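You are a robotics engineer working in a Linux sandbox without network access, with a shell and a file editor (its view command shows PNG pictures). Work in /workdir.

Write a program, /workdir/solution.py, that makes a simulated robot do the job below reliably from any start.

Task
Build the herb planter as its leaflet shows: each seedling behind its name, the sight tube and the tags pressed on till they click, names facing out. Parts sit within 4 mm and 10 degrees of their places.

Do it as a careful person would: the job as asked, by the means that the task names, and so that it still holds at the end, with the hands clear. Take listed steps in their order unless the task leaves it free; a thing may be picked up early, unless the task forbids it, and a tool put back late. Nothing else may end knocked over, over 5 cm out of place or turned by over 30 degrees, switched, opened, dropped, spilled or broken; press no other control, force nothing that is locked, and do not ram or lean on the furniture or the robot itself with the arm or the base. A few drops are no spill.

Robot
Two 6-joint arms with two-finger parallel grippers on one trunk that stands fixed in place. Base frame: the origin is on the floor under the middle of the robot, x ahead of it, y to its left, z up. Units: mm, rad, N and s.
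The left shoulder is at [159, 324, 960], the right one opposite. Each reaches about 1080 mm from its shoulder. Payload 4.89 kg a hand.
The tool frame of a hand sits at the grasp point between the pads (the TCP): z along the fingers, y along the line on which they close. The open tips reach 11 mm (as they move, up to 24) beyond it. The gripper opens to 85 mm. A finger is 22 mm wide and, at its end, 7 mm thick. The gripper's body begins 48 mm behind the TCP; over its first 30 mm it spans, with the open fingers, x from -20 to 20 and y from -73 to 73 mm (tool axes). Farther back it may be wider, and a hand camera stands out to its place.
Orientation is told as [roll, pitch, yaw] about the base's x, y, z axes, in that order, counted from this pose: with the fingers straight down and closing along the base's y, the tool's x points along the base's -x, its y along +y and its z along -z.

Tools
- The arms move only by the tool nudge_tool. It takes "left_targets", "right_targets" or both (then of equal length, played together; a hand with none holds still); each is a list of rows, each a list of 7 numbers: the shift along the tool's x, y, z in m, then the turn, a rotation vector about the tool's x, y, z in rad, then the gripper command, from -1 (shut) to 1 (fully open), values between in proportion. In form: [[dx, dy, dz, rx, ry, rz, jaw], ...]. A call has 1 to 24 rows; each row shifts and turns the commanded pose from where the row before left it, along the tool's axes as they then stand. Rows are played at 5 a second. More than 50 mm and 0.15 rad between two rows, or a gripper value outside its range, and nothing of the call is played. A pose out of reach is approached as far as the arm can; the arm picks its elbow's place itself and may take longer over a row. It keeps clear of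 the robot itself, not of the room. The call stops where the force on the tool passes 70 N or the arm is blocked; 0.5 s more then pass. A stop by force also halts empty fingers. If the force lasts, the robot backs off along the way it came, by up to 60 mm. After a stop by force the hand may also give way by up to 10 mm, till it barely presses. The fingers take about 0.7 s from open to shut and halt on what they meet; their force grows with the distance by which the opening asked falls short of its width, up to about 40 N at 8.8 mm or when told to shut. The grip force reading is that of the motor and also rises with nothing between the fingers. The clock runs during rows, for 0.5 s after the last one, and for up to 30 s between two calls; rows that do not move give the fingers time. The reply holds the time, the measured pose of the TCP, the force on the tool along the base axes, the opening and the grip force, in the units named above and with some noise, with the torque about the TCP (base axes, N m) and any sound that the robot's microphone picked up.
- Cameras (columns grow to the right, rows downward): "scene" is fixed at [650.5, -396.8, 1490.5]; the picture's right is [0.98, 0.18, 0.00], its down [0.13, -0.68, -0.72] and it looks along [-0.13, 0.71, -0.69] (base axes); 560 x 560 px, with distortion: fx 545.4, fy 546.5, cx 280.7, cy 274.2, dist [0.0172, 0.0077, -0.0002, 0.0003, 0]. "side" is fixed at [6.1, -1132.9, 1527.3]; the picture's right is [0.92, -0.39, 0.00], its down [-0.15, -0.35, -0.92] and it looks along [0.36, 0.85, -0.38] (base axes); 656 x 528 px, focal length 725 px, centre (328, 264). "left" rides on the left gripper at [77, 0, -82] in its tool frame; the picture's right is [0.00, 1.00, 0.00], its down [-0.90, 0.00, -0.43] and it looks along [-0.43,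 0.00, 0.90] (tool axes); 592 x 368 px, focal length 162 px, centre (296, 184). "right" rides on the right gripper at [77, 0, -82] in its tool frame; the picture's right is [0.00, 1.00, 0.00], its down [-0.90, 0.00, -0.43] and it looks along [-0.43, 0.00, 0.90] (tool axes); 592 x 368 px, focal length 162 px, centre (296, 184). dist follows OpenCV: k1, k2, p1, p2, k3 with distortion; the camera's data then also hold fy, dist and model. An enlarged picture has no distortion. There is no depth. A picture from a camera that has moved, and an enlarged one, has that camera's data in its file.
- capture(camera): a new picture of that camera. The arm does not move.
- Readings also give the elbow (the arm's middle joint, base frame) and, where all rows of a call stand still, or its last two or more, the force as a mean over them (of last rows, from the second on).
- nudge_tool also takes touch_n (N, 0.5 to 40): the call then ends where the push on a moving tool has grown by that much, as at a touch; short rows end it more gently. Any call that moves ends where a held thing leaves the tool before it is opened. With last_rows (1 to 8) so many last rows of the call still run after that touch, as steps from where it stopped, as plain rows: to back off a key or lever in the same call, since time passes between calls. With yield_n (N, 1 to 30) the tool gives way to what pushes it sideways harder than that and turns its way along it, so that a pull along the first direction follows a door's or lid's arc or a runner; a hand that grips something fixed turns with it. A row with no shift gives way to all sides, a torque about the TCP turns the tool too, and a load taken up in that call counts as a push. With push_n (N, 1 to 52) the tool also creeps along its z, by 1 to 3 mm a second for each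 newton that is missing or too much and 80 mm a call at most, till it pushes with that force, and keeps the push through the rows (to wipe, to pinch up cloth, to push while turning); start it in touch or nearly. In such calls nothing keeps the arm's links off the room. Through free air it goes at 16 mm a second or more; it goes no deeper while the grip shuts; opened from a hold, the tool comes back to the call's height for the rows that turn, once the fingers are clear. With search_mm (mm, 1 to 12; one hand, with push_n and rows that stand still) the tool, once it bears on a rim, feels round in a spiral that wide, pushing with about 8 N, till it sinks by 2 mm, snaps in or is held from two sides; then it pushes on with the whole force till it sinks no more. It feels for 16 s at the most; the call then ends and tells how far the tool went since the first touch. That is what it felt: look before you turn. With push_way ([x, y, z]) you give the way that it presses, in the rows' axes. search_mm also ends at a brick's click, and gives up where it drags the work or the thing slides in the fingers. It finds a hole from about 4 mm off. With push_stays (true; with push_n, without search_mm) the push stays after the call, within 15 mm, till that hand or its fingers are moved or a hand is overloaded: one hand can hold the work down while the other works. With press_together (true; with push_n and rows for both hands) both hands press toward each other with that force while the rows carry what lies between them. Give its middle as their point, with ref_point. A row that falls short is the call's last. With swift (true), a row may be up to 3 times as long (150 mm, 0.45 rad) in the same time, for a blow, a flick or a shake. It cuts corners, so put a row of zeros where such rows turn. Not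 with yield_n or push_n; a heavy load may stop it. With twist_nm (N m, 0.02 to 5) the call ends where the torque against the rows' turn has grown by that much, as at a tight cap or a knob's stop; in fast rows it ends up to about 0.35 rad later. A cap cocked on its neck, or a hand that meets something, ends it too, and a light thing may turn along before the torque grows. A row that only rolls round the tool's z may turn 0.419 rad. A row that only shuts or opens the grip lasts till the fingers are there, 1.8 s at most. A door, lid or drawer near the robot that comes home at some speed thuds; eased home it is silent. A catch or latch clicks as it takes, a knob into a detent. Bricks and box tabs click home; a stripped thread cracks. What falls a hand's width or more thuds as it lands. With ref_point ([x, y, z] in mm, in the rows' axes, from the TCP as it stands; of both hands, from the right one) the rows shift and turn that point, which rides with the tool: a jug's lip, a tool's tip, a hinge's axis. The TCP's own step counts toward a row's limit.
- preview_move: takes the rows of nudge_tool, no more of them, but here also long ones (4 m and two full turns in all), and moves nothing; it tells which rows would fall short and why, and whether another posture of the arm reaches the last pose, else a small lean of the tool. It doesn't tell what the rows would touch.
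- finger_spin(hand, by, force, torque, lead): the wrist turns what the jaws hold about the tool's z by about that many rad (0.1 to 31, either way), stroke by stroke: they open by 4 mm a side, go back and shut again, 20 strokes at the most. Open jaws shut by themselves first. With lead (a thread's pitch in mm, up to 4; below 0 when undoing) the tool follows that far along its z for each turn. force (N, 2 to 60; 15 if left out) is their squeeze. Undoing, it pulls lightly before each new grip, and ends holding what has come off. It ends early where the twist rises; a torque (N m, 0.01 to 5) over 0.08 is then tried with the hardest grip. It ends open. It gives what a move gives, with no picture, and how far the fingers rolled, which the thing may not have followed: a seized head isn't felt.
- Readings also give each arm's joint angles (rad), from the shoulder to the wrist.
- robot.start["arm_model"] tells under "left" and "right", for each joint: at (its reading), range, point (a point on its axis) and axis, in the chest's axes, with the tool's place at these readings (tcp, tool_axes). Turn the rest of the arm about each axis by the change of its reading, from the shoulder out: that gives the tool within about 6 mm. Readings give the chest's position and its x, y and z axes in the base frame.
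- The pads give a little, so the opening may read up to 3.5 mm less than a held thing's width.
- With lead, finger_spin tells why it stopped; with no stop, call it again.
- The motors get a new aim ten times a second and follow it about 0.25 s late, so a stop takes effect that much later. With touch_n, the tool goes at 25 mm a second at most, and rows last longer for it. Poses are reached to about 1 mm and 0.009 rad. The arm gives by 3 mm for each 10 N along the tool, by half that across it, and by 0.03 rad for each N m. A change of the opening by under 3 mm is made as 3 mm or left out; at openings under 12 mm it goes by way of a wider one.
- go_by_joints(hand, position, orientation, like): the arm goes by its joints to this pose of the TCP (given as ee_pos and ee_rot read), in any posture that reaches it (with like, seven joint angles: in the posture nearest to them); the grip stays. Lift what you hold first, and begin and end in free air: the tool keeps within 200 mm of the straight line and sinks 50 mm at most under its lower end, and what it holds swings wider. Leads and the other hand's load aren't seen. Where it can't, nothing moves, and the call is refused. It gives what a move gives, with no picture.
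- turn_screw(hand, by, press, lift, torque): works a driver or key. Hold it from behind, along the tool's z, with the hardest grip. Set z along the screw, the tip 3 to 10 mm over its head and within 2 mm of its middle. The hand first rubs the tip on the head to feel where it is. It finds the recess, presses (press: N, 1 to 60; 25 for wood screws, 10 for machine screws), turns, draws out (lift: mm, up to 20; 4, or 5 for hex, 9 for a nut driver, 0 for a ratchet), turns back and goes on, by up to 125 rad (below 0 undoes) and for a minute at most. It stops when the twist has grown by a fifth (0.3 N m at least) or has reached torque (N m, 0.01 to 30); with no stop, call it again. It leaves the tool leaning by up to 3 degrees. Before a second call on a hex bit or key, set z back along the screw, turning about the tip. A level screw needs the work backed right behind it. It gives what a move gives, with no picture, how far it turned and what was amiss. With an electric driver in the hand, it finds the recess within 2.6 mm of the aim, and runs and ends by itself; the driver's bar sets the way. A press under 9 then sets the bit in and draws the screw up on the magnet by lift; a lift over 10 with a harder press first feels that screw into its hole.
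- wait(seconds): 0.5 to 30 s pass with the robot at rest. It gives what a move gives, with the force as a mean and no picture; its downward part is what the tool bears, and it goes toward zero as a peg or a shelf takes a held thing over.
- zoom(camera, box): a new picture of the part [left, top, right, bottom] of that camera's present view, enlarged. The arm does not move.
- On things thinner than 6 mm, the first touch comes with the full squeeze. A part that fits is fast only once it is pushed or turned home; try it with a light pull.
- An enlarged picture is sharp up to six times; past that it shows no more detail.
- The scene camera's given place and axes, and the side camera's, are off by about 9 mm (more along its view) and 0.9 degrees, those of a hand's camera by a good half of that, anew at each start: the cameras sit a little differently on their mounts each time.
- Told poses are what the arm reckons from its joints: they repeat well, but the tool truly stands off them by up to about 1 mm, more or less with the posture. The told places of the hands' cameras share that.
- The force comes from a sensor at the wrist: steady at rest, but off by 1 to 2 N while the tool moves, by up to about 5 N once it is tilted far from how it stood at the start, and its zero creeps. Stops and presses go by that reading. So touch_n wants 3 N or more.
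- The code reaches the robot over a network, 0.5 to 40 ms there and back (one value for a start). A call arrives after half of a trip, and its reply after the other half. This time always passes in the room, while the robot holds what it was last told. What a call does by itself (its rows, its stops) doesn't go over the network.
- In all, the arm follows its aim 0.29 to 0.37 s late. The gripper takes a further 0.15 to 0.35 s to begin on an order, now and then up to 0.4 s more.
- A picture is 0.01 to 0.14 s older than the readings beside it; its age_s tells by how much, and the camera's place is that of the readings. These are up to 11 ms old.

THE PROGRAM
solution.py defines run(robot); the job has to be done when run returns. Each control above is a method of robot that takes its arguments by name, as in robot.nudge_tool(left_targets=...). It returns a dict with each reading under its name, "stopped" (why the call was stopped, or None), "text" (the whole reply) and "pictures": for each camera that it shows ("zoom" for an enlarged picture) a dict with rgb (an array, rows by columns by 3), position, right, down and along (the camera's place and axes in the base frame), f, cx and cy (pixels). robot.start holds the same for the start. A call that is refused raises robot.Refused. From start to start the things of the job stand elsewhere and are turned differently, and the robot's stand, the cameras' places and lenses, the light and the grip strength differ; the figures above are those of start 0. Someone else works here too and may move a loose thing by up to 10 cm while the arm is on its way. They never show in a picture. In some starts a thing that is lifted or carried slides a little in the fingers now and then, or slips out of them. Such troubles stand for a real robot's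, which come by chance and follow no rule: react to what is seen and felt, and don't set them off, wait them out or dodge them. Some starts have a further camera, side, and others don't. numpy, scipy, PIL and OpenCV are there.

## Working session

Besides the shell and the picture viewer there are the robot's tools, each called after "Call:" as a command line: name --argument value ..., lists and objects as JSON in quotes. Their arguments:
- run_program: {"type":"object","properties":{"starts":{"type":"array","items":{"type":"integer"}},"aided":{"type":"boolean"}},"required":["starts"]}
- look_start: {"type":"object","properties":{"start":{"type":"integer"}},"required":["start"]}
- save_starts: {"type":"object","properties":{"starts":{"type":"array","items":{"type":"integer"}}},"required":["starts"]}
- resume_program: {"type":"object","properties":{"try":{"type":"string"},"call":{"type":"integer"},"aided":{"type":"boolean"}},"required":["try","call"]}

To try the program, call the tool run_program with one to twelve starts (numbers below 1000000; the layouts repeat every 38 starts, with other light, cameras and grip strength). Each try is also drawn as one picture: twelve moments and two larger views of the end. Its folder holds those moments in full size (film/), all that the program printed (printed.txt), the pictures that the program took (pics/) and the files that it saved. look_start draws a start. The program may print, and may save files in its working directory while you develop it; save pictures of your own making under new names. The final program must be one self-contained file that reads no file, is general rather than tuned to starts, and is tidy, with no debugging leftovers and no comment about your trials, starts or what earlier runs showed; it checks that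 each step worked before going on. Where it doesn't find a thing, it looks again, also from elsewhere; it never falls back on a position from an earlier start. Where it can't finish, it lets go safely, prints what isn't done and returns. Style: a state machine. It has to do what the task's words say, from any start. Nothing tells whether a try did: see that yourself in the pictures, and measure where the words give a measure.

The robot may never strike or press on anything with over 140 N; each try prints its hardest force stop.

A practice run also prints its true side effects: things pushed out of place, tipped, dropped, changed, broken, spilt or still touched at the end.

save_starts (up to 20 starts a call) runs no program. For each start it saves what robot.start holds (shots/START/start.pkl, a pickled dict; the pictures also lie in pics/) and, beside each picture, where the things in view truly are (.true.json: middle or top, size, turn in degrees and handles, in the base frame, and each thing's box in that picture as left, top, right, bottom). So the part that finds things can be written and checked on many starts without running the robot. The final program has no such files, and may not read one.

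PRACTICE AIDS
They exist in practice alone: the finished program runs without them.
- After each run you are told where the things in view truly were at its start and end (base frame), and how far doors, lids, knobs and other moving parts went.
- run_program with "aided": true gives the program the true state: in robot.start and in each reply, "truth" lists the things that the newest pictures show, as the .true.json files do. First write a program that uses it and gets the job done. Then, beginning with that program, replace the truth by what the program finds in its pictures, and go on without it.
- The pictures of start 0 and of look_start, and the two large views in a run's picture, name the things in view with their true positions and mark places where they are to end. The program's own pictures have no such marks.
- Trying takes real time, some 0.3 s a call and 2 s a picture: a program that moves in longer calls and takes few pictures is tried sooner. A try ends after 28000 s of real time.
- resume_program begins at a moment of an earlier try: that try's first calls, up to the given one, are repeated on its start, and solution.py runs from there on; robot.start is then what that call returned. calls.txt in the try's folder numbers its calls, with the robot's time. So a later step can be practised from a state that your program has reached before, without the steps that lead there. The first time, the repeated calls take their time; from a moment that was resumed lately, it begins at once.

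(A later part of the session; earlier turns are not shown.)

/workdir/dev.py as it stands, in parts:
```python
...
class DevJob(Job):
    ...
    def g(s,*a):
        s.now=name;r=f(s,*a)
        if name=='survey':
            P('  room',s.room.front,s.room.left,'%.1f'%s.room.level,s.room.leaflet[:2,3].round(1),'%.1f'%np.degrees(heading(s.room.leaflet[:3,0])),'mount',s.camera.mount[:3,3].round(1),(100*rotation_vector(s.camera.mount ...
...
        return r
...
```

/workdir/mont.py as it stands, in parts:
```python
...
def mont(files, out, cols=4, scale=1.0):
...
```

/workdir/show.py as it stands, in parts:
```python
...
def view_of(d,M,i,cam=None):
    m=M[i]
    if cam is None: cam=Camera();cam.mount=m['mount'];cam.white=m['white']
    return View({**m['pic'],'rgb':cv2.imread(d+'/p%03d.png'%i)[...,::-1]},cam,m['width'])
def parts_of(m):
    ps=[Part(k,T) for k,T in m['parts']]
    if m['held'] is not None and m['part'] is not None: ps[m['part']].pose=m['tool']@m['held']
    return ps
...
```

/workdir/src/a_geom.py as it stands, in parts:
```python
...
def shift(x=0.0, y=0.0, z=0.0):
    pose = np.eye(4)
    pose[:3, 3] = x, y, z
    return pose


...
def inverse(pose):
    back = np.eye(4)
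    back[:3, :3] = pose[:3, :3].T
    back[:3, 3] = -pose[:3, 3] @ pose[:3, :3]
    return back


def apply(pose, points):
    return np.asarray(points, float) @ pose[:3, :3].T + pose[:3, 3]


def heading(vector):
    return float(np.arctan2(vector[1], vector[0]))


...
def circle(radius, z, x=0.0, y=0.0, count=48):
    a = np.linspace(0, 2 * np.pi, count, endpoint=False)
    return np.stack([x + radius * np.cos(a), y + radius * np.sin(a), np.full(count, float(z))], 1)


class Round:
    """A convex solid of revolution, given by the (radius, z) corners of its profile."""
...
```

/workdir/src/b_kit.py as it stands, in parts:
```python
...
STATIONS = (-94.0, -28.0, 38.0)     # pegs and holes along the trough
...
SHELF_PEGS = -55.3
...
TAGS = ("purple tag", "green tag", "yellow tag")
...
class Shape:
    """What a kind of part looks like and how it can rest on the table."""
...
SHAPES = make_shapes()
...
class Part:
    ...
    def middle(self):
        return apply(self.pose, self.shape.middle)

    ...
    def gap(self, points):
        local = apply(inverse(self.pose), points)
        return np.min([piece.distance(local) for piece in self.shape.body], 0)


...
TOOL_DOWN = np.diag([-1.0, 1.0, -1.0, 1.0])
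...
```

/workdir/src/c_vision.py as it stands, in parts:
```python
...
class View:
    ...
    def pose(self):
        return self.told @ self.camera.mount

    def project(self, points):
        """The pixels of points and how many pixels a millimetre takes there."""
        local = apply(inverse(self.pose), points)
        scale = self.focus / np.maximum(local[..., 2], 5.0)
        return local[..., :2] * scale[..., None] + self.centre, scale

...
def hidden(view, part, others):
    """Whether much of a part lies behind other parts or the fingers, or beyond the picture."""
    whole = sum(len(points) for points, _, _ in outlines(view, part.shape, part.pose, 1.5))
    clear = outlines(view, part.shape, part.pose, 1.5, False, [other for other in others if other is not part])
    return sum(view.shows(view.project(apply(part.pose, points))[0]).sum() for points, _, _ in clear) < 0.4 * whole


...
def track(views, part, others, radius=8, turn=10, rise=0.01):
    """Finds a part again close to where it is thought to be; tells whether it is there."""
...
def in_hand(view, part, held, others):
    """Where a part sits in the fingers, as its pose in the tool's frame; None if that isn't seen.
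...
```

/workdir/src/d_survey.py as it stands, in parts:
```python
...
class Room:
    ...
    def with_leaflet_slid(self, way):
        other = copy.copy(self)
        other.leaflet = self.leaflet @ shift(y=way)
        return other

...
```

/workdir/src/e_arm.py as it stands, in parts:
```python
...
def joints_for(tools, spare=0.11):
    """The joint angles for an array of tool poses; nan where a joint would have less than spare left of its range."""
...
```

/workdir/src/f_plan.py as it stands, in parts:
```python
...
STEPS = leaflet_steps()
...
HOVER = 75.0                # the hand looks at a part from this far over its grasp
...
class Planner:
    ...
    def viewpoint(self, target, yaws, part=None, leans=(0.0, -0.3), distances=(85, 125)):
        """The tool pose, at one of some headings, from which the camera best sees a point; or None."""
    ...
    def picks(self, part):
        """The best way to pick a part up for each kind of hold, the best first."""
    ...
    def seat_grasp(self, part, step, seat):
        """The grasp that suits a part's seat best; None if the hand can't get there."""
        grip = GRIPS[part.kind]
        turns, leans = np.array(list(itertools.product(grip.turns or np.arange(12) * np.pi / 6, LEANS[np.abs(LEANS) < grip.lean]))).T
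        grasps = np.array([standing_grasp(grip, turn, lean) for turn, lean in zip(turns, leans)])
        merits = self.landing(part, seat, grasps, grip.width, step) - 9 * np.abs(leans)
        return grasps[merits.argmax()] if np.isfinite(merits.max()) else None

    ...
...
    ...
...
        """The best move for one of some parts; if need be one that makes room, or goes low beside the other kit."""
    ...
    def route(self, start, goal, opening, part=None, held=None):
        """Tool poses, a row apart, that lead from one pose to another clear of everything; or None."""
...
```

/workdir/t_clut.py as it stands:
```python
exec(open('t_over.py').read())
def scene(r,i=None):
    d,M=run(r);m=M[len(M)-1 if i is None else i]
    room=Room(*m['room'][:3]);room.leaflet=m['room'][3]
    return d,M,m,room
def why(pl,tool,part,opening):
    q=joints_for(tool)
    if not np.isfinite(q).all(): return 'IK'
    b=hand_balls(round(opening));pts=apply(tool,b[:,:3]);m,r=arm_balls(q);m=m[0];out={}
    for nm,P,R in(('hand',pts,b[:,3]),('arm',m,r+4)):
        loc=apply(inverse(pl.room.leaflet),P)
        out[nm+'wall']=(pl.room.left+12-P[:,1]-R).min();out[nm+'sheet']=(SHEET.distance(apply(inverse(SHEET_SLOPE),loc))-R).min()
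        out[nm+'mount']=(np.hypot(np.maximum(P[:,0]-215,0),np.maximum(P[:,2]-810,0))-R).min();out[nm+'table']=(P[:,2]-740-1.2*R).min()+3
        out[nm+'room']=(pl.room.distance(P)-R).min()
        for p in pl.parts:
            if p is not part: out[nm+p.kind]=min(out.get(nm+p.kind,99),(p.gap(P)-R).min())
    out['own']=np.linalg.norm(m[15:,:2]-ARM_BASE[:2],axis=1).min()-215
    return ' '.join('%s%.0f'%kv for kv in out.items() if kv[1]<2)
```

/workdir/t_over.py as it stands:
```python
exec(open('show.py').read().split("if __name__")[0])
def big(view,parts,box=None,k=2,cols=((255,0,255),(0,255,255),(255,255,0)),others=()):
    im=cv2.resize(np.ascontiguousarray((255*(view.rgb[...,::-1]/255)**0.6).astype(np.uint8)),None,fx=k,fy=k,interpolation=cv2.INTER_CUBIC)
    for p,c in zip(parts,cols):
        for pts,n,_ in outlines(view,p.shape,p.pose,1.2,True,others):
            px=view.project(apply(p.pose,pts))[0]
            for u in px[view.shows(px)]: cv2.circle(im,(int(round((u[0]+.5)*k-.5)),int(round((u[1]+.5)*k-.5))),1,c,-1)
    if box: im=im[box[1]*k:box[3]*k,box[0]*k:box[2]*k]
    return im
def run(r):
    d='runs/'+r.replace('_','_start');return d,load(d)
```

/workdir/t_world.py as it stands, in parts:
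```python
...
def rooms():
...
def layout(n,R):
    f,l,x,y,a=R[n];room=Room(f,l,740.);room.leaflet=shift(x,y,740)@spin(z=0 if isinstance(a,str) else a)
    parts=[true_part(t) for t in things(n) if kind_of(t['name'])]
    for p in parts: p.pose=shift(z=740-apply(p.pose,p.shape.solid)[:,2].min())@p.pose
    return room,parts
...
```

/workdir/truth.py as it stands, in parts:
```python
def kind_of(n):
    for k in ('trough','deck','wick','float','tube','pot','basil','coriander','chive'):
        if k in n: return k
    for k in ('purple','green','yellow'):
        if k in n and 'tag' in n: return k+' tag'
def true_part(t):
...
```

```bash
        grip = GRIPS[part.kind]
        grasp = self.seat_grasp(part, step, seat) if step else standing_grasp(grip, (grip.turns or [0])[0], 0)
        picks = [] if grasp is None else self.picks(part)
        if not picks:
            return None

        def seats(move):
            turns = np.arange(12) * np.pi / 6 - heading(move.grasp[:3, 1]) if part.shape.round else [0]
            return np.array([seat @ spin(z=turn) for turn in turns]), 0.0

        move = self.best_of([pick for pick in picks if step and part.upright and pick.lean < grip.lean], seats, step)
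        for next_grasp in [grasp] if part.upright else [grasp, None]:
            if move is None:
                spots = self.staging(part, next_grasp)
                move = self.best_of(picks, lambda _: spots)
        return move

    def make_room(self, part, loose, step=None, seat=None):
        """A move that takes away one of the loose parts that are in a part's way; or None."""
        places = np.array([part.middle, seat[:3, 3] if step else part.middle])
        others = [other for other in loose if other is not part]
        in_way = sorted(others, key=lambda other: other.gap(places).min())[:7]
        if not self.supposing(in_way).move(part, step, seat):
            return None
        for other in in_way[::-1]:
            rest = [p for p in in_way if p is not other]
            if self.supposing(rest).move(part, step, seat):
                in_way = rest
        return first(self.move(other) for other in in_way) or first(self.make_room(other, others) for other in in_way if step)

    def shove(self, place, loose=()):
        """How to slide the leaflet to a place along its lower edge, or a move that clears its way; or None."""
        way = (inverse(self.room.leaflet) @ self.room.leaflet_home @ shift(y=place))[1, 3]
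        if abs(way) < 9:
            return None
        after, ahead = self.supposing(room=self.room.with_leaflet_slid(way)), np.sign(way) * self.room.leaflet[:3, 1]
        in_way = [part for part in self.parts
                  if after.room.leaflet_gap(part.outline).min() < min(8, self.room.leaflet_gap(part.outline).min() - 1)]
        if in_way:
            return first(self.move(part) or self.make_room(part, loose) for part in in_way if part in loose)
        spot = apply(self.room.leaflet @ SHEET_SLOPE, (180, -np.sign(way) * 236, -20))
        choices = rad(list(itertools.product(range(-30, 31, 10), (30, 45, 60), (0, 90, 180, 270))))
        tools = np.array([shift(*spot) @ spin(z=yaw) @ TOOL_DOWN @ spin(y=-tilt) @ spin(z=roll) @ shift(z=-tip_reach(0))
                          for yaw, tilt, roll in choices])
        room = np.min([self.clearance(tools @ shift(z=-back), 0) for back in (0, 35, HOVER)]
                      + [after.clearance(shift(*abs(way) * ahead) @ tools @ shift(z=-back), 0) for back in (0, HOVER)], 0)
        if room.max() < 4:
            return None
        start, balls = tools[(room - 6 * np.abs(choices[:, 0]) - 8 * self.distrust(tools)).argmax()], hand_balls(0)
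        slack = (self.room.leaflet_gap(apply(start, balls[:, :3])) - balls[:, 3]).min() + 2
        return Shove(way, start, shift(*(abs(way) + slack) * ahead) @ start)

    def next_move(self, parts, loose, step, seat):
        """The best move for one of some parts; if need be one that makes room, or goes low beside the other kit."""
        for self.room.headroom in (78.0, 30.0):
            moves = [move for move in (self.move(part, step, seat) for part in parts) if move]
            move = max(moves, key=lambda move: move.merit + 20 * move.final, default=None) \\
                or first(self.make_room(part, loose, step, seat) for part in parts)
            if move:
                return move
        self.room.headroom = 78.0
        for place, part in itertools.product(LEAFLET_PLACES, parts):
            room = copy.copy(self.room)
            room.leaflet = room.leaflet_home @ shift(y=place)
            if self.supposing([other for other in loose if other is not part], room).move(part, step, seat):
                move = self.shove(place, loose)
                if move:
                    return move
        return None

    def route(self, start, goal, opening, part=None, held=None):
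        """Tool poses, a row apart, that lead from one pose to another clear of everything; or None."""
        below = hand_balls(round(opening))[:, :3]
        if held is not None:
            below = np.vstack([below, apply(held, part.shape.skin)])
        ends = np.vstack([joints_for(start, -0.1), joints_for(goal, 0.02)])
        if not np.isfinite(ends).all():
            return None

        def ways():
            if np.linalg.norm((goal - start)[:2, 3]) < 30:
                yield arm_frames(swing_between(*ends))[0]
            for by_hub, height in ((False, 118), (False, 155), (True, 155), (True, 220), (False, 300)):
                tops = [shift(z=max(0, self.room.level + height - apply(end, below)[:, 2].min())) @ end
                        for end in (start, goal)]
                stops = list(joints_for(tops, 0.0))
                if by_hub:
                    hub = shift(self.room.front + 190, self.room.left - 330, self.room.level + height + 70)
                    middle = joints_for(hub @ TOOL_DOWN)[0]
                    stops[1:1] = [np.r_[middle[:5], stop[5]] for stop in stops]
                if np.isfinite(stops).all():
                    swings = [arm_frames(swing_between(a, b))[0] for a, b in zip(stops, stops[1:])]
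                    yield np.concatenate([line_between(start, tops[0], 30), *swings, line_between(tops[1], goal, 30)])

        needed = min(12, self.clearance(np.array([start, goal]), opening, part, held, -0.1).min() - 1)
        best = (min(needed, 0), None)
        for poses in ways():
            between = [line_between(a, b, 20)[0] for a, b in zip(poses, poses[1:])]
            gap = self.clearance(np.array([*poses, *between]), opening, part, held, -0.1).min()
            if gap >= needed:
                return list(poses)
            if gap > best[0]:
                best = (gap, list(poses))
        return best[1]
'''
sub('''def standing_grasp(''','''def first(results):
    return next(filter(None, results), None)


def standing_grasp(''')
open(f,'w').write(s)
E
cat > src/g_job.py <<'E'
# ------------------------------------------------------------------- the job

TABLE_HEIGHT = 740.0
PARKED = shift(350, -450, 1150) @ TOOL_DOWN
OVERVIEWS = [shift(480, 300, 1150), shift(560, 220, 1200), shift(420, 160, 1220)]
WIDE_BOX = [127, 0, 465, 210]       # the part of the hand's picture that lies clear of the fingers
SWEEP = [   # from the table's front and left edges: x, y and height; then the hand's yaw and tilt
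    (185, 200, 250, 0, 0), (185, 410, 250, 0, 0), (185, 620, 250, 0, 0), (330, 640, 230, 0, -0.45),
    (385, 620, 250, 0, 0), (385, 410, 250, 0, 0), (385, 200, 250, 0, 0), (300, 170, 200, 0.35, -0.6)]
MOST_SETBACKS, MOST_MOVES = 4, 20   # for one step


class Setback(Exception):
    """A step didn't go as it should."""


class Job:
    """The state machine. Each state is a method that returns the next one."""

    def __init__(self, robot):
        self.robot, self.arm, self.camera = robot, Arm(robot), Camera()
        self.room = self.planner = self.trough = None
        self.parts = []         # every part whose place is known
        self.seated = {}        # the part in the planter for each step done
        self.move = None        # the move under way
        self.held = None        # the pose of its part in the tool's frame
        self.view = None        # a picture that the next state needs
        self.setbacks = self.moves = 0

    def run(self):
        state = self.park
        while state:
            try:
                state = state()
            except (Setback, self.robot.Refused) as reason:
                self.report(f"setback in {state.__name__}: {reason}")
                self.setbacks += 1
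                state = None if state == self.finish else self.recover

    def report(self, text):
        print(f"{self.arm.reading['time']:.0f} s: {text}")

    # --- what is known

    @property
    def todo(self):
        return [step for step in STEPS if step not in self.seated]

    @property
    def step(self):
        return self.todo[0]

    @property
    def planter(self):
        return [self.trough, *self.seated.values()]

    @property
    def loose(self):
        return [part for part in self.parts if part not in self.planter]

    @property
    def wanted(self):
        """The loose parts that would do for the next step."""
        return [part for part in self.loose if part.kind == self.step.kind]

    @property
    def missing(self):
        return {kind: count - sum(part.kind == kind for part in self.parts) for kind, count in KIT.items()}

    def others(self, part):
        return [other for other in self.parts if other is not part]

    def lose(self, part, reason):
        self.parts.remove(part)
        raise Setback(f"the {part.kind} {reason}")

    def planter_moved(self, measured, before):
        """Carries the rest of the planter along with one of its parts."""
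        for part in self.planter:
            if part is not measured:
                part.pose = measured.pose @ inverse(before) @ part.pose

    # --- looking and moving

    def picture(self, box=None):
        self.arm.rest()
        if box is None:
            return View(self.robot.capture(camera="left")["pictures"]["left"], self.camera, self.arm.width)
        return View(self.robot.zoom(camera="left", box=box)["pictures"]["zoom"], self.camera, self.arm.width)

    def close_up(self, points, margin):
        """An enlarged picture of some points and so many mm round them."""
        local = apply(inverse(self.arm.tool() @ CAMERA_IN_TOOL @ self.camera.mount), np.atleast_2d(points))
        scale = CAMERA_FOCUS / np.maximum(local[:, 2:], 20)
        pixels = local[:, :2] * scale + CAMERA_SIZE / 2
        low, high = (np.clip(edge, 0, CAMERA_SIZE) for edge in
                     ((pixels - margin * scale).min(0), (pixels + margin * scale).max(0)))
        half = CAMERA_SIZE / 2 * np.clip(((high - low) / CAMERA_SIZE).max(), 0.18, 0.95)
        middle = np.clip((low + high) / 2, half, CAMERA_SIZE - half)
        return self.picture([int(round(value)) for value in (*(middle - half), *(middle + half))])

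    def look_at(self, target, margin, yaws, part=None, **options):
        """An enlarged picture of a point and so many mm round it, taken at one of some headings."""
        self.planner.roll = self.arm.joints[5]
        pose = self.planner.viewpoint(target, yaws, part, **options)
        if pose is None:
            raise Setback("no place to look from")
        self.travel(pose, FULL_OPENING)
        return self.close_up(target, margin)

    def view_from(self, x, y, height, yaw=0.0, tilt=0.0):
        """A picture from a place over the table, or from as near it as the arm can safely get."""
        spots = np.linspace((x, y), (self.room.front + 200, self.room.left - 380), 20)
        poses = np.array([shift(*spot, self.room.level + height) @ spin(z=yaw) @ TOOL_DOWN @ spin(y=tilt) for spot in spots])
        self.travel(poses[np.argmax(self.planner.clearance(poses, FULL_OPENING) > 12)], FULL_OPENING)
        return self.picture(WIDE_BOX)

    def sweep(self, turn=0.0):
        """Pictures that cover the kit's part of the table."""
        return [self.view_from(self.room.front + x, self.room.left - y, height, yaw if tilt else turn, tilt)
                for x, y, height, yaw, tilt in SWEEP]

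    def travel(self, goal, opening=None):
        """Goes to a tool pose along a clear way, the last of it down gently; empty fingers may change their opening."""
        arm, part = self.arm, None if self.held is None else self.move.part
        if opening is not None:
            if self.planner.clearance(arm.tool()[None], opening)[0] < 3:
                self.rise_clear()
            arm.opening = opening
        for _ in range(6):
            poses = self.planner.route(arm.tool(), goal, arm.width if part else arm.opening, part, self.held)
            if poses is None:
                raise Setback("no clear way")
            swift = 1 + next(k for k, pose in enumerate(poses) if np.allclose(pose[:2], goal[:2], atol=0.01))
            stopped = arm.play(poses[:swift])
            if not stopped and np.linalg.norm((poses[swift - 1] - goal)[:3, 3]) > 1:
                stopped = arm.line(goal, 25, touch_n=10)
            if not stopped:
                return arm.settle(goal)
            if not (part and arm.slipped):
                break
            self.check_hold()
        raise Setback(stopped)

    def lower(self, goal, force, step=4.0):
        """Goes straight to a pose unless it touches something; tells whether it did."""
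        return self.arm.line(goal, step, touch_n=force) is not None

    def rise(self, height, step=15.0):
        self.arm.line(shift(z=height) @ self.arm.tool(), step)

    def rise_clear(self):
        self.rise(max(0, self.room.level + 185 - self.arm.tool()[2, 3]))

    # --- states: getting to know the place

    def park(self):
        if self.arm.line(PARKED, 45, "right"):
            raise Setback("the right arm can't get out of the way")
        return self.find_table

    def find_table(self):
        for pose in OVERVIEWS:
            self.arm.line(pose @ TOOL_DOWN, 45)
            self.view = self.picture()
            self.room = find_table(self.view, TABLE_HEIGHT)
            if self.room:
                self.planner = Planner(self.room, self.parts)
                return self.survey
        raise Setback("the table isn't in sight")

    def survey(self):
        views = self.sweep(0.25 * (self.setbacks % 3 - 1) if self.setbacks else 0.0)
        trough, deck = (find_board(views, self.room, kind) for kind in ("trough", "deck"))
        if not (trough and deck):
            raise Setback("the trough or the deck isn't in sight")
        x, y = (trough.middle + deck.middle)[:2] / 2
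        y = min(y, self.room.left - 290)
        around = [self.view_from(x, y, 175, yaw) for yaw in (2.2, 0.75, -0.75, -2.2)]
        around.append(self.view_from(x - 20, y, 190, 0, -0.5))
        level, share = calibrate(around + views, self.camera, [trough, deck], self.room.level)
        room = find_table(self.view, level)
        if share < 0.45 or not room or not find_leaflet([self.view, *views], room):
            raise Setback("the pictures don't agree")
        room.leaflet_home = room.leaflet
        self.room = self.planner.room = room
        self.trough = trough
        self.parts[:] = filter(None, [trough, find_board(views, room, "deck")])
        self.parts += find_parts(views, room, self.missing, self.parts)
        self.report(f"found {len(self.parts)} parts")
        return self.search if any(self.missing.values()) else self.choose

    def search(self):
        """Looks the table over again for the parts that aren't where they were."""
        for turn, self.room.width in ((0.0, 700), (0.6, 700), (-0.6, 760)):
            views = self.sweep(turn)
            self.find_planter(views)
            self.parts[:] = self.planter + [part for part in self.loose if track(views, part, self.parts, 4, 4)]
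            if self.missing["deck"]:
                self.parts += filter(None, [find_board(views, self.room, "deck")])
            self.parts += find_parts(views, self.room, self.missing, self.parts)
            if not self.todo or self.wanted:
                return self.choose
        raise Setback(f"no {self.step.kind} in sight")

    def find_planter(self, views):
        before = self.trough.pose
        if not track(views, self.trough, self.planter, 8, 3):
            turns = [turn_about(self.trough, before, 0, 0, 0, rad(a)) for a in range(-30, 31, 3)]
            self.trough.pose = search(views, self.trough.shape, turns, grid(120, 5), 5.0)[1]
            self.planter_moved(self.trough, before)
            before = self.trough.pose
            if not track(views, self.trough, self.planter, 8, 3):
                raise Setback("the planter isn't in sight")
        self.planter_moved(self.trough, before)

    # --- states: what to do next

    def choose(self):
        self.moves += 1
        self.planner.roll = self.arm.joints[5]
        if self.moves > MOST_MOVES:
            return self.finish
        if not self.todo:
            self.move = self.planner.shove(0)
            return self.slide_leaflet if self.move else self.inspect
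        if not self.wanted:
            return self.search
        if self.step.kind in TAGS and self.wanted[0].upright and not self.wanted[0].read:
            return self.read_tag
        self.move = self.planner.next_move(self.wanted, self.loose, self.step, self.trough.pose @ self.step.seat)
        if self.move is None:
            raise Setback(f"no way to take the {self.step.kind}")
        return self.slide_leaflet if isinstance(self.move, Shove) else self.approach

    def read_tag(self):
        """Looks on which face a standing tag bears its name, and turns its frame to suit."""
        tag = self.wanted[0]
        yaws = heading(tag.pose[:3, 1]) + np.array([0, np.pi, 0.5, -0.5, np.pi + 0.5, np.pi - 0.5])
        view = self.look_at(tag.middle, 45, yaws, tag)
        there = track([view], tag, self.parts)
        if not (there or hidden(view, tag, self.parts)):
            self.lose(tag, "isn't where it was")
        face, share = lettering(view, tag, self.parts)
        if not there or share is None:
            self.planner.shunned.append(view.tool)
            return self.choose
        if (share > 0.12) != (face < 0):
            tag.pose = tag.pose @ spin(z=np.pi)
        tag.read = True
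        return self.choose

    def slide_leaflet(self):
        """Pushes the leaflet's stand along by its edge, out of the hand's way or back again."""
        arm, shove, room = self.arm, self.move, self.room
        self.travel(shove.start @ shift(z=-HOVER), 0.0)
        if self.lower(shove.start, 5, 10):
            self.planner.shunned.append(shove.start)
        else:
            self.lower(shove.end, 15, 10)
            arm.line(shift(*-12 * np.sign(shove.way) * room.leaflet[:3, 1]) @ arm.tool(), 10)
            room.leaflet = room.leaflet @ shift(y=shove.way)
        arm.line(arm.tool() @ shift(z=-HOVER), 20)
        x, y = room.leaflet[:2, 3]
        if not find_leaflet([self.view_from(x - 110, y + side, 230, 0, -0.3) for side in (60, -60)], room):
            raise Setback("the leaflet isn't in sight")
        return self.choose

    # --- states: one move

    def approach(self):
        """Hovers over the part and makes sure that it lies as planned."""
        part = self.move.part
        self.travel(shift(z=HOVER) @ part.pose @ self.move.grasp, self.move.opening)
        before = part.outline
        self.view = self.close_up(before, 22)
        if not (track([self.view], part, self.parts) or hidden(self.view, part, self.parts)):
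            self.lose(part, "isn't where it was")
        return self.choose if np.abs(part.outline - before).max() > 4 else self.grasp

    def grasp(self):
        arm, move, part = self.arm, self.move, self.move.part
        self.planner.shunned.append(part.pose @ move.grasp)
        if self.lower(shift(z=3) @ part.pose @ move.grasp, 5, 8):
            raise Setback("the fingers met something on their way down")
        view = self.close_up(part.outline, 10)
        if track([view], Part(part.kind, part.pose), self.others(part), 3, 4):
            refine([self.view, view], part, self.parts, (1.3, 1.0, 0.8))
        elif not hidden(view, part, self.parts):
            raise Setback(f"the {part.kind} isn't between the fingers")
        move.origin = part.pose
        arm.settle(part.pose @ move.grasp)
        arm.grip(move.width - 3.2 if part.kind == "wick" else 0.0)      # felt must keep its hole open
        if abs(arm.width - move.width) > 5:
            raise Setback(f"the fingers closed to {arm.width:.0f} mm")
        held = inverse(arm.tool()) @ part.pose
        self.held = shift(y=-apply(held, part.shape.middle)[1]) @ held
        self.rise(HOVER)
        self.check_hold()
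        self.planner.shunned.pop()
        return self.carry

    def check_hold(self):
        """Makes sure that the part is in the fingers, and looks how it sits there."""
        part = self.move.part
        part.pose = self.arm.tool() @ self.held
        view = self.close_up(part.outline, 12)
        if abs(self.arm.width - self.move.width) > 5:
            raise Setback(f"the {part.kind} slipped")
        held = in_hand(view, part, self.held, self.parts)
        if held is not None:
            self.held, part.pose = held, self.arm.tool() @ held
        elif not hidden(view, part, self.parts):
            raise Setback(f"the {part.kind} isn't seen in the fingers")

    def tool_for(self, goal):
        """The tool's pose that puts the held part at a goal."""
        if self.move.part.shape.round and goal[2, 2] > 0.9:
            goal = goal @ spin(z=heading(self.move.grasp[:3, 1]) - heading(self.held[1, :3]))
        return goal @ inverse(self.held)

    def carry(self):
        """Brings the part over its goal; the deck stays to one side, where it doesn't hide the trough."""
        move = self.move
        hover = shift(z=28 + self.step.lead * move.final) @ self.tool_for(move.goal)
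        if move.final and move.part.kind == "deck":
            across = self.trough.pose[:3, 1]
            hover = shift(*-75 * np.sign(across[0]) * across) @ hover
        self.travel(hover)
        self.check_hold()
        return self.aim if move.final else self.set_down

    def let_go(self):
        """Opens the fingers as far as there is room, and lifts them off."""
        move, tool = self.move, self.arm.tool()[None]
        openings = [min(move.width + spare, FULL_OPENING) for spare in (24, 14, 9)]
        roomy = [opening for opening in openings if self.planner.room_to_land(tool, move.part, opening, opening)[0] > 1.5]
        self.arm.grip(roomy[0] if roomy else move.width + 6)
        self.held = None
        self.rise(HOVER)

    def put_down(self, pose):
        """Lowers the held part from just over a pose until it bears, and lets go."""
        goal = self.tool_for(pose)
        self.arm.line(shift(z=20) @ goal, 10)
        self.lower(shift(z=-15) @ goal, 3, 3)
        self.let_go()
        self.move.part.pose = pose

    def set_down(self):
        part = self.move.part
        self.put_down(self.move.goal)
        view = self.close_up(part.outline, 25)
        if not (track([view], part, self.parts) or hidden(view, part, self.parts)):
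            self.lose(part, "didn't stay where it was put")
        return self.choose

    def aim(self):
        """Measures the part that takes this one from close above it, and then its peg, if it has one."""
        move, step = self.move, self.step
        guide = self.seated.get(step.guide, self.trough)
        before = guide.pose
        view = self.close_up(*((guide.outline, 8) if step.kind == "deck" else (apply(self.trough.pose, step.entry), 60)))
        if not track([view], guide, self.parts, 6, 2):
            self.planner.shunned.append(self.tool_for(move.goal))
            raise Setback("the planter isn't seen where it was")
        self.planter_moved(guide, before)
        move.goal = guide.pose @ inverse(before) @ move.goal
        if step.peg:
            foot = apply(self.trough.pose, step.entry - 2 * SHAPES[step.peg].middle)
            peg = Part(step.peg, shift(*foot))
            if track([view], peg, self.parts, 3):
                move.goal[:2, 3] = peg.pose[:2, 3]
        return self.insert

    @property
    def proud(self):
        """How far the held part's foot stands over its seat."""
        return (self.arm.tool() @ self.held)[2, 3] - self.move.goal[2, 3]

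    def press(self, force, **options):
        """Presses straight down; tells whether a click was heard."""
        tool = self.arm.tool()
        self.arm.play([tool] * 4, push_n=force, push_way=(-UP @ tool[:3, :3]).tolist(), **options)
        return self.arm.clicked

    def insert(self):
        """Lowers the part into its seat. A hard part feels for the way in; a wick, which would tip, tries again."""
        arm, move, step = self.arm, self.move, self.step
        goal = self.tool_for(move.goal)
        if step.kind == "wick":
            goal = shift(*(0, 1.2, -1.2)[move.misses] * np.cross(goal[:3, 1], UP)) @ goal
        arm.line(shift(z=step.lead + 5) @ goal, 10)
        arm.settle(shift(z=step.lead + 5) @ goal)
        self.lower(shift(z=-5) @ goal, 4, 2.5)
        clicked = arm.clicked
        if self.proud > step.catch and step.kind != "wick":
            clicked = self.press(30 if step.clicks else 10, search_mm=3)
        if step.clicks and not clicked and self.proud < step.catch:
            clicked = self.press(34)
        if self.proud < step.catch and (clicked or not step.clicks):
            return self.release
        self.rise(step.lead + 28 - self.proud, 8)
        move.misses += 1
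        if move.misses < 3:
            return self.carry
        self.planner.shunned.append(goal)
        raise Setback(f"the {step.kind} doesn't go home")

    def sits(self, view, step, part):
        """Whether a picture shows a part in its seat."""
        if part.kind in HERBS:
            pot = self.seated[step.guide]
            found = Part("pot", pot.pose)
            return track([view], found, self.others(pot), 4) \
                and plug_shows(view, Part(part.kind, found.pose @ inverse(pot.pose) @ part.pose), self.others(part))
        found = Part(part.kind, part.pose)
        return track([view], found, self.others(part), 3, 3, 3) and np.abs(found.pose - part.pose)[:3, 3].max() < 3.5

    def release(self):
        """Lets go, and looks whether the part sits: from where the hand is, and if need be from the sides."""
        step, part = self.step, self.move.part
        self.let_go()
        part.pose = self.move.goal
        corners = apply(part.pose, np.vstack([piece.vertices for piece in part.shape.pieces]))
        yaws = heading(self.trough.pose[:3, 0]) + np.array([[1.57, 1.1, 2.04], [0, -1.57, 3.14]])
        views = itertools.chain([self.close_up(corners, 22)],
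                                (self.look_at(part.middle, part.shape.extent + 25, row, part) for row in yaws))
        if not any(self.sits(view, step, part) for view in views):
            self.lose(part, "isn't seen in its place")
        self.seated[step] = part
        self.report(f"the {part.kind} is in place")
        self.setbacks = self.moves = 0
        self.planner.shunned.clear()
        return self.choose

    # --- states: setbacks and the end

    def recover(self):
        if self.held is not None and self.arm.width > 3 and self.setbacks <= MOST_SETBACKS + 2:
            return self.put_back
        if self.setbacks > MOST_SETBACKS:
            return self.finish
        if self.trough is None:
            return self.survey if self.room else self.find_table
        if self.held is not None:
            self.parts.remove(self.move.part)
            self.held = None
        elif isinstance(self.move, Move) and self.arm.opening < self.move.width:
            self.arm.grip(self.move.opening)
        self.rise_clear()
        return self.search

    def put_back(self):
        self.travel(shift(z=45) @ self.tool_for(self.move.origin))
        self.put_down(self.move.origin)
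        return self.recover

    def inspect(self):
        """Looks the finished planter over from the front."""
        yaws = heading(self.trough.pose[:3, 1]) + np.array([0, 0.4, -0.4, 0.9, -0.9, 1.5, -1.5])
        views = [self.look_at(apply(self.trough.pose, (x, -25, 50)), 95, yaws, distances=(125, 160)) for x in (-60, 60)]
        self.inspected = [(part.kind, [(self.sits(view, step, part), hidden(view, part, self.parts)) for view in views])
                          for step, part in self.seated.items()]
        return self.finish

    def finish(self):
        """Puts down whatever is still in the fingers, lifts the hand clear and tells how things stand."""
        self.report("not done: " + ", ".join(step.kind for step in self.todo) if self.todo else "the planter is built")
        if self.held is not None:
            self.lower(shift(z=self.room.level - self.arm.tool()[2, 3]) @ self.arm.tool(), 3, 10)
            self.let_go()
        if self.room:
            self.rise_clear()


def run(robot):
    Job(robot).run()
E
python3 - <<'E'
s=open('/workdir/dev.py').read()
def sub(a,b):
    global s
    assert a in s,a;s=s.replace(a,b)
sub("j.parts.index(j.move.part) if j.move and j.move.part in j.parts else None","j.parts.index(j.move.part) if isinstance(j.move,Move) and j.move.part in j.parts else None")
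sub("def lettering(view,tag):\n    r=_lettering(view,tag)","def lettering(view,tag,o):\n    r=_lettering(view,tag,o)")
i,j=s.index("    def plan(s,parts):"),s.index("def _wrap(name)")
s=s[:i]+'''_next=Planner.next_move
def _nm(s,*a):
    t=time.process_time();m=_next(s,*a);t='cpu %.1f'%(time.process_time()-t)
    if isinstance(m,Move):
        G=m.part.pose@m.grasp;D=m.goal@m.grasp
        P('  plan #%d'%SPY.n,m.part.kind,m.part.middle[:2].round(),'final' if m.final else 'stage','tilt %.0f>%.0f open %.0f merit %.1f'%(np.degrees(np.arccos(min(1,-G[2,2]))),np.degrees(np.arccos(min(1,-D[2,2]))),m.opening,m.merit),t)
    elif m: P('  plan #%d shove %.0f'%(SPY.n,m.way),t)
    return m
Planner.next_move=_nm
_hidden=hidden
def hidden(view,part,others):
    h=_hidden(view,part,others)
    if SPY.job.now!='inspect': P('     hidden?',part.kind,h)
    return h
'''+s[j:]
sub("        return r\n    g.__name__","""        if name=='slide_leaflet': P('  leaflet at',(inverse(s.room.leaflet_home)@s.room.leaflet)[:2,3].round(1),'%.1f'%np.degrees(heading(s.room.leaflet[:3,0])),'way %.0f'%s.move.way)
        if name=='inspect' and hasattr(s,'inspected'): P('  inspect',' '.join(k[:4]+':'+''.join('+' if a else 'h' if h else '-' for a,h in v) for k,v in s.inspected))
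        if name=='insert' and r==s.carry: P('** miss',s.step.kind)
        return r
    g.__name__""")
sub("'survey search approach grasp carry aim insert set_down release recover finish'","'survey search approach grasp carry aim insert set_down release recover finish read_tag slide_leaflet put_back inspect'")
sub("s.room.leaflet=m['room'][3];","s.room.leaflet=m['room'][3];s.room.leaflet_home=m.get('home',s.room.leaflet);")
sub("opening=s.arm.opening)","opening=s.arm.opening,home=s.room.leaflet_home)")
sub("if len(views)==1 or not ok:","if (len(views)==1 or not ok) and SPY.job.now!='inspect':")
sub("ok=_plug(view,p,others);P(","ok=_plug(view,p,others);SPY.job.now=='inspect' or P(")
sub("    if not c: return 'no truth'","    if not c: return ''")
open('/workdir/dev.py','w').write(s)
E
cd /workdir; python3 build.py g truth.py dev.py; python3 -m pyflakes solution.py 2>/dev/null | head
```

```text
(no output)
```

```bash
cd /workdir; cat > t_all.py <<'E'
# plays the planner through whole layouts, with ideal execution
import time
exec(open("t_world.py").read().rsplit("if __name__",1)[0])
R=rooms()
def play(n,jig=None,verbose=False):
    room,parts=layout(n,R);room.leaflet_home=room.leaflet
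    tr=[p for p in parts if p.kind=='trough'][0];pl=Planner(room,parts);seated=[tr];out='';t0=time.time()
    if jig: jig(room,parts)
    tool=shift(room.front+300,room.left-300,990)@TOOL_DOWN
    def go(goal,*a):
        nonlocal tool,out
        if pl.route(tool,goal,*a) is None: out+=' NOROUTE'
        tool=goal;pl.roll=np.nan_to_num(joints_for(goal,0)[0,5])
    def slide(m):
        nonlocal out
        go(m.start@shift(z=-HOVER),0);room.leaflet=room.leaflet@shift(y=m.way);out+=' SHOVE%.0f'%m.way
    for st in STEPS:
        for k in range(9):
            loose=[p for p in parts if p not in seated];c=[p for p in loose if p.kind==st.kind]
            if not c: out+=' (no %s)'%st.kind;break
            if st.kind in TAGS and c[0].upright:
                v=pl.viewpoint(c[0].middle,heading(c[0].pose[:3,1])+np.array([0,np.pi,.5,-.5,np.pi+.5,np.pi-.5]),c[0])
                if v is None: out+=' NOVIEW'
                else: go(v,85)
            m=pl.next_move(c,loose,st,tr.pose@st.seat)
            if m is None: return out+' STUCK at '+st.kind
            if isinstance(m,Shove): slide(m);continue
            go(shift(z=HOVER)@m.part.pose@m.grasp,m.opening);go(shift(z=28+st.lead*m.final)@m.goal@m.grasp,m.width,m.part,inverse(m.grasp))
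            if room.headroom<70: out+=' low'
            if m.part.kind!=st.kind: out+=' [%s for %s]'%(m.part.kind,st.kind)
            elif not m.final: out+=' '+st.kind[0]+('u' if m.goal[2,2]>.9 else 'l')
            if m.merit<-1: out+=' %s%.0f'%(m.part.kind,m.merit)
            m.part.pose=m.goal;tool=shift(z=HOVER)@m.goal@m.grasp
            if m.final: seated.append(m.part);break
        else: return out+' LOOP '+st.kind
    m=pl.shove(0)
    if m: slide(m)
    if abs((inverse(room.leaflet)@room.leaflet_home)[1,3])>9: out+=' NOT BACK'
    for x in (-60,60):
        if pl.viewpoint(apply(tr.pose,(x,-25,50)),heading(tr.pose[:3,1])+np.array([0,.4,-.4,.9,-.9,1.5,-1.5]),distances=(125,160)) is None: out+=' NOINSPECT'
    return out+' ok %.0fs'%(time.time()-t0)
if __name__=='__main__':
    for n in map(int,sys.argv[1:]): print(n,play(n),flush=True)
E
export OMP_NUM_THREADS=1 OPENBLAS_NUM_THREADS=1; (python3 t_all.py $(seq 0 2 37) > v/e.txt 2>&1 &  python3 t_all.py $(seq 1 2 37) > v/o.txt 2>&1; wait); cat v/e.txt v/o.txt | sort -n
```

```text
0  wu pu pot-1 pu gu yu ok 12s
1  tl tu pu pu yu ok 13s
2  [chive for pot] SHOVE-44 yu SHOVE44 ok 13s
3  tu gl gu yu ok 13s
4  tu pl pu yu ok 14s
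5  wu tu yl yu ok 12s
6  tu ok 10s
7  float-3 pu yu ok 13s
8  SHOVE-44 pu yl yu SHOVE44 ok 12s
9  tu SHOVE-44 SHOVE44 ok 12s
10  tl tu pu gu yu ok 13s
11  pl pu gl gu yu ok 12s
12  tl tu pu purple tag-1 yu ok 12s
13  tl tu pl pu yu ok 14s
14  wu tu SHOVE-44 yl yu SHOVE44 ok 14s
15  tl tu SHOVE-44 pu gu yl yu SHOVE44 ok 15s
16  wu tu pu gu yu ok 13s
17  tu pu yu ok 12s
18  wu tl tu pu gu yu ok 12s
19  gl gu yu ok 11s
20  tu yu ok 13s
21  tu pu yu ok 13s
22  pu ok 12s
23  wu tl tu gu ok 13s
24  pu ok 11s
25  tl tu yl yu ok 12s
26  tl tu pl pu yu ok 12s
27  tl tu pl pu yu ok 13s
28  tu pl pu yu ok 13s
29  fu tl tu pl pu yu ok 13s
30  STUCK at float
31  pot-2 pu gu yu ok 11s
32  [pot for wick] wu wick-9 tu yu ok 15s
33  tu SHOVE-44 pot-1 yu SHOVE44 ok 13s
34  wu SHOVE-44 pu yl yl yu SHOVE44 ok 14s
35  tl tu SHOVE-44 pu pot-2 pu yu SHOVE44 ok 14s
36  STUCK at wick
37  tl tu ok 12s
```

```bash
cd /workdir; cat > t_a.py <<'E'
exec(open("t_all.py").read().rsplit("if __name__",1)[0])
for n,kind in ((30,'float'),(36,'wick'),(32,'wick'),(7,'float')):
    room,parts=layout(n,R);room.leaflet_home=room.leaflet;tr=[p for p in parts if p.kind=='trough'][0]
    print(n,R[n],'trough',tr.pose[:2,3].round(),np.degrees(heading(tr.pose[:3,0])).round())
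    pl=Planner(room,parts)
    for p in parts:
        if p.kind==kind:
            st=[s for s in STEPS if s.kind==kind][-1]
            print('  ',p.kind,p.middle.round(),p.upright,np.degrees(heading(p.pose[:3,2])).round(),'picks',len(pl.picks(p)),len(Planner(room,[tr]).picks(p)),len(Planner(room,[]).picks(p)),'seat',pl.seat_grasp(p,st,tr.pose@st.seat) is not None, 'leaf',apply(inverse(room.leaflet),p.middle).round(),'trough gap %.0f'%tr.gap(p.outline).min(),
              [len(Planner(room.with_leaflet_slid(w),[tr]).picks(p)) for w in (-44,-62)])
E
python3 t_a.py
```

```text
30 (343, 734, np.float64(683.0), np.float64(338.0), 'est') trough [644. 407.] -91.0
   float [713. 439. 782.] True 0.0 picks 0 0 0 seat True leaf [ 30. 101.  42.] trough gap 20 [0, 0]
36 (343, 734, np.float64(680.0), np.float64(401.0), 'est') trough [671. 382.] -95.0
   wick [484. 695. 752.] True 0.0 picks 12 12 12 seat True leaf [-196.  294.   12.] trough gap 216 [12, 12]
   wick [642. 682. 752.] True 0.0 picks 12 12 12 seat True leaf [-38. 281.  12.] trough gap 152 [12, 12]
   wick [531. 151. 752.] True 0.0 picks 15 15 15 seat True leaf [-149. -250.   12.] trough gap 126 [15, 15]
32 (443.0, 732.0, 846.3, 390.8, np.float64(-0.008726646259971648)) trough [758. 414.] -91.0
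   wick [882. 642. 752.] True 0.0 picks 0 1 1 seat True leaf [ 34. 252.  12.] trough gap 117 [9, 11]
   wick [475. 411. 752.] True 0.0 picks 15 15 15 seat True leaf [-371.   17.   12.] trough gap 205 [15, 15]
   wick [554. 135. 752.] True 0.0 picks 15 15 15 seat True leaf [-290. -258.   12.] trough gap 210 [15, 15]
7 (395.0, 634.0, 795.4, 295.2, np.float64(0.0017453292519943296)) trough [689. 306.] -88.0
   float [636. 585. 782.] True 0.0 picks 10 10 10 seat True leaf [-159.  290.   42.] trough gap 134 [10, 10]
```

```bash
cd /workdir; cat > t_b.py <<'E'
exec(open('t_over.py').read())
def truth_of(m,part):
    c=[true_part(t) for t in m['truth'] if kind_of(t['name'])==part.kind]
    return min(c,key=lambda q:np.linalg.norm(q.middle-part.middle)) if c else None
ims=[]
for r in '1 6 7 13 17 19 26 31 32 33 34 35'.split():
    d,M=run('014_'+r);s=r+': '
    for i,m in enumerate(M):
        if m['state']!='aim' or m['part'] is None: continue
        ps=parts_of(m);p=ps[m['part']];st=STEPS[len(m['seated'])]
        if not st.peg: continue
        v=view_of(d,M,i);tr=ps[0];track([v],tr,ps,6,2)
        foot=apply(tr.pose,st.entry-2*SHAPES[st.peg].middle);peg=Part(st.peg,shift(*foot));ok=track([v],peg,ps,3)
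        T=truth_of(m,tr);e=(peg.pose[:3,3]-apply(T.pose,st.entry))[:2]
        s+=' | %s %.2f d%s'%(p.kind[0],peg.score,(peg.pose[:2,3]-foot[:2]).round(1))
        if p.kind=='wick':
            m0=M[i-1];v0=view_of(d,M,i-1);p0=parts_of(m0);q=p0[m0['part']]
            k=[j for j in range(i) if M[j]['state']=='grasp' and M[j]['held'] is not None][-1]
            h=in_hand(v0,q,M[k]['held'],p0)
            if h is None: s+=' NONE'
            else:
                W=Part('wick',v0.tool@h);ew=(W.middle-truth_of(m0,W).middle)[:2]
                s+=' w%.2f rel%s'%(q.score,(ew-e).round(1))
        u=v.project(peg.middle)[0].astype(int)
        if len(ims)<24: ims.append(cv2.resize(big(v,[peg],(max(0,u[0]-40),max(0,u[1]-40),u[0]+40,u[1]+40),k=2,others=ps),(160,160)))
    print(s)
mont(ims,'v/a.png',8,1)
E
python3 t_b.py
```

```text
1:  | w 0.86 d[-0.2 -0.4] w0.92 rel[ 1.2 -0.4] | w 0.73 d[-0.3  0. ] w0.93 rel[-0.1  0.5] | w 0.74 d[-0.2 -0.1] w0.94 rel[-0.2  0.7]
6:  | w 0.77 d[-0.3 -0.6] w0.95 rel[-0.2  0.7] | w 1.00 d[-0.2  0.1] w0.93 rel[0.9 0.5] | w 0.95 d[-0.2  0.4] NONE | p -0.15 d[0. 0.]
7:  | w 0.78 d[-0.5 -0.3] w0.95 rel[-0.1  1. ] | w 0.75 d[-0.5 -0. ] w0.97 rel[-0.1  0.6] | w 0.67 d[-0.5 -0.2] w0.93 rel[0.  0.3]
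13:  | w 0.82 d[-0.2 -0.4] w0.90 rel[-0.6  0.8] | w 0.63 d[-0.1 -0.3] w0.94 rel[0.2 0.4] | w 0.70 d[-0.1 -0.6] w0.96 rel[0.6 0.4] | p -0.15 d[0. 0.] | g 0.98 d[0.6 0.3]
17:  | w 0.83 d[-0.1 -0.3] w0.94 rel[ 0.2 -0.1] | w 0.70 d[ 1.4 -0.2] w0.96 rel[-0.7 -0.1] | w 0.73 d[-0.5 -0.2] w0.96 rel[ 0.7 -0.1] | p 0.97 d[ 0.6 -0.1] | g 0.98 d[0.5 0.7] | y 0.97 d[0.6 0. ]
19:  | w 0.81 d[-0.5 -0.4] w0.87 rel[0.7 1.2] | w 0.61 d[-0.  -0.2] w0.86 rel[-0.1  0.3]
26:  | w 0.86 d[-0.2 -0.4] w0.89 rel[0.7 0.3] | w 0.86 d[-0.4 -0.3] w0.97 rel[ 0.3 -0.1] | w -0.15 d[0. 0.] w0.92 rel[ 0.2 -0.5] | p 0.98 d[ 0.4 -0.1] | g 0.97 d[0.5 0.4] | y 0.97 d[0.7 0. ]
31:  | w 0.72 d[-0.2 -0.3] w0.96 rel[1.2 0.1] | w 0.69 d[ 0.  -0.3] w0.97 rel[-1.2 -0.1] | w 0.80 d[-0.  0.] w0.98 rel[-0.1 -0. ] | p 0.97 d[ 0.6 -0.2] | g 0.96 d[0.5 0.5] | y 0.98 d[ 0.6 -0. ]
32:  | w 0.86 d[-0.1 -0.3] w0.96 rel[ 0.2 -0.4] | w 0.82 d[-0.4 -0.3] w0.98 rel[ 0.3 -0. ]
33:  | w 0.74 d[ 0.  -0.2] w0.96 rel[-0.4 -0.2] | w 0.82 d[ 0.1 -0.3] w0.93 rel[-0.8  0.7] | w 0.72 d[-0.3 -0. ] w0.93 rel[0.1 1.2]
34:  | w 0.78 d[-0.3 -0.2] w0.93 rel[-0.  -0.3] | w 0.84 d[-0.1  0. ] w0.98 rel[ 0.  -0.5] | w 0.69 d[-0.3 -0.1] w0.94 rel[ 0.4 -0.6]
35:  | w 0.80 d[-0.1 -0.4] w0.89 rel[0.1 0.1] | w 0.67 d[-0.2 -0. ] w0.95 rel[-0.1  0.2] | w 0.84 d[-0.2  0. ] w0.94 rel[0.  0.3]
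```

View /workdir/v/a.png

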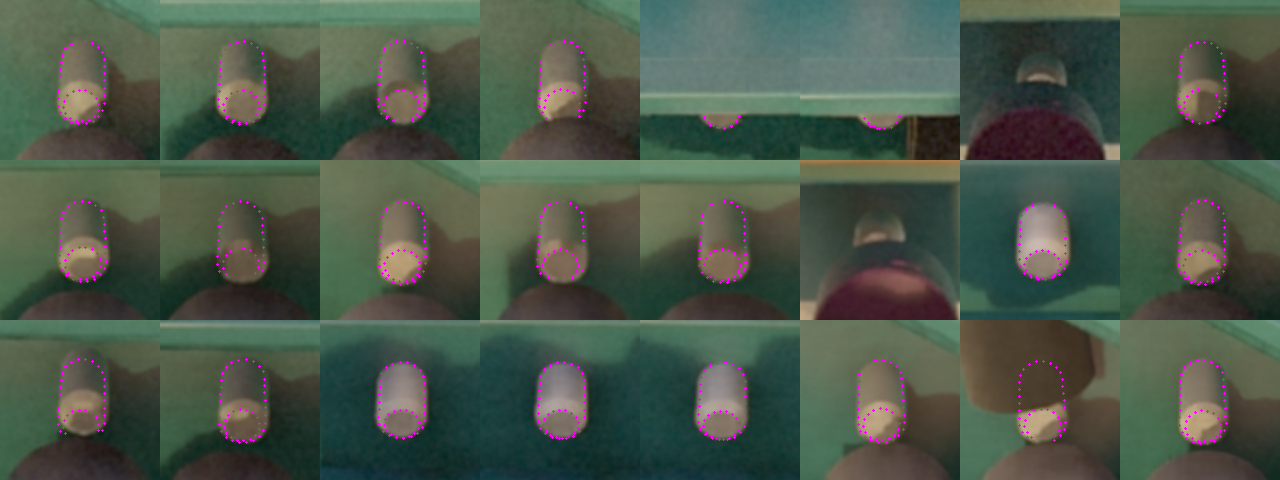

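```bash
cd /workdir; cat > t_c.py <<'E'
exec(open('t_over.py').read())
D={'peg':[],'shelf peg':[]}
for r in '1 7 13 17 26 31 33 35'.split():
    d,M=run('014_'+r)
    for i,m in enumerate(M):
        if m['state']!='aim' or m['part'] is None: continue
        ps=parts_of(m);st=STEPS[len(m['seated'])]
        if not st.peg: continue
        v=view_of(d,M,i);tr=ps[0];track([v],tr,ps,6,2);D[st.peg].append((v,ps,apply(tr.pose,st.entry)))
for k,H in (('peg',17.2),('shelf peg',12)):
  for r,c,t in ((3.8,.9,2.9),(3.9,1.5,2.6),(3.9,2,2.4),(3.9,2,2.8),(3.9,2.6,2.5),(4,2,2.6),(4,1.5,2.5),(4,3,2.4)):
    SHAPES[k]=Shape([Round('bare',(r,0),(r,H-c),(t,H))],rims=[circle(t,H)]);o=[]
    for v,ps,e in D[k]:
        p=Part(k,shift(*(e-(0,0,H))))
        if track([v],p,ps,2.4):
            w=(v.pose[:2,3]-e[:2]);w/=np.linalg.norm(w);dd=p.pose[:2,3]-e[:2];o.append((p.score,dd@w,dd@[-w[1],w[0]]))
    print(k,r,c,t,len(o),np.mean(o,0).round(2),np.std(o,0).round(2),flush=True)
E
python3 t_c.py
```

```text
peg 3.8 0.9 2.9 23 [0.76 0.17 0.19] [0.07 0.37 0.15]
peg 3.9 1.5 2.6 23 [0.75 0.31 0.1 ] [0.07 0.21 0.12]
peg 3.9 2 2.4 23 [0.74 0.03 0.13] [0.07 0.39 0.14]
peg 3.9 2 2.8 23 [ 0.76 -0.09  0.1 ] [0.06 0.32 0.17]
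peg 3.9 2.6 2.5 23 [ 0.73 -0.36  0.15] [0.06 0.38 0.15]
peg 4 2 2.6 23 [0.76 0.16 0.02] [0.06 0.27 0.11]
peg 4 1.5 2.5 23 [0.74 0.38 0.02] [0.08 0.3  0.12]
peg 4 3 2.4 23 [ 0.71 -0.43  0.05] [0.07 0.43 0.13]
shelf peg 3.8 0.9 2.9 10 [ 0.97 -0.56 -0.13] [0.01 0.07 0.29]
shelf peg 3.9 1.5 2.6 10 [ 0.97 -0.71 -0.05] [0.01 0.05 0.3 ]
shelf peg 3.9 2 2.4 10 [ 0.96 -0.92  0.01] [0.01 0.05 0.28]
shelf peg 3.9 2 2.8 10 [ 0.97 -0.68 -0.09] [0.01 0.08 0.29]
shelf peg 3.9 2.6 2.5 10 [ 0.96 -0.9  -0.05] [0.01 0.08 0.28]
shelf peg 4 2 2.6 10 [ 0.97 -0.86 -0.08] [0.01 0.06 0.31]
shelf peg 4 1.5 2.5 10 [ 0.96 -0.73 -0.08] [0.01 0.07 0.3 ]
shelf peg 4 3 2.4 10 [ 0.96 -1.   -0.07] [0.01 0.07 0.28]
```

```bash
cd /workdir; cat > t_c.py <<'E'
exec(open('t_over.py').read())
SHAPES['shelf peg']=Shape([Round('bare',(4,0),(4,10.2),(2.7,12))],rims=[circle(2.7,12)])
A=[];b=[]
for r in '1 6 7 13 17 26 31 33 35'.split():
    d,M=run('014_'+r)
    for i,m in enumerate(M):
        if m['state']!='aim' or m['part'] is None: continue
        ps=parts_of(m);st=STEPS[len(m['seated'])]
        if st.guide: continue
        v=view_of(d,M,i);tr=ps[0];track([v],tr,ps,6,2)
        for x in STATIONS:
            p=Part('shelf peg',tr.pose@shift(x,SHELF_PEGS,8))
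            if not hidden(v,p,ps) and track([v],p,ps,2.4) and p.score>.8:
                l=apply(inverse(tr.pose),p.pose[:3,3])-(x,SHELF_PEGS,8);e=apply(inverse(tr.pose),v.pose[:3,3])-(x,SHELF_PEGS,15);g=-e[:2]/e[2]
                A+=[(1,0,g[0]),(0,1,g[1])];b+=[l[0],l[1]]
A=np.array(A);b=np.array(b);x=np.linalg.lstsq(A,b,rcond=None)[0];print(len(b)//2,x.round(2),(A@x-b).std(),A[1::2,2].round(1)[:40])
E
python3 t_c.py
```

```text
71 [-0.02  0.25  0.82] 0.2377078692099883 [0.1 0.2 0.2 0.2 0.2 0.2 0.1 0.1 0.4 0.4 0.4 0.4 0.4 0.1 0.1 0.1 0.1 0.1
 0.1 0.1 0.1 0.1 0.1 0.1 0.2 0.8 0.8 0.1 0.2 0.2 0.2 0.2 0.2 0.1 0.8 0.8
 0.8 0.8 0.8 0.1]
```

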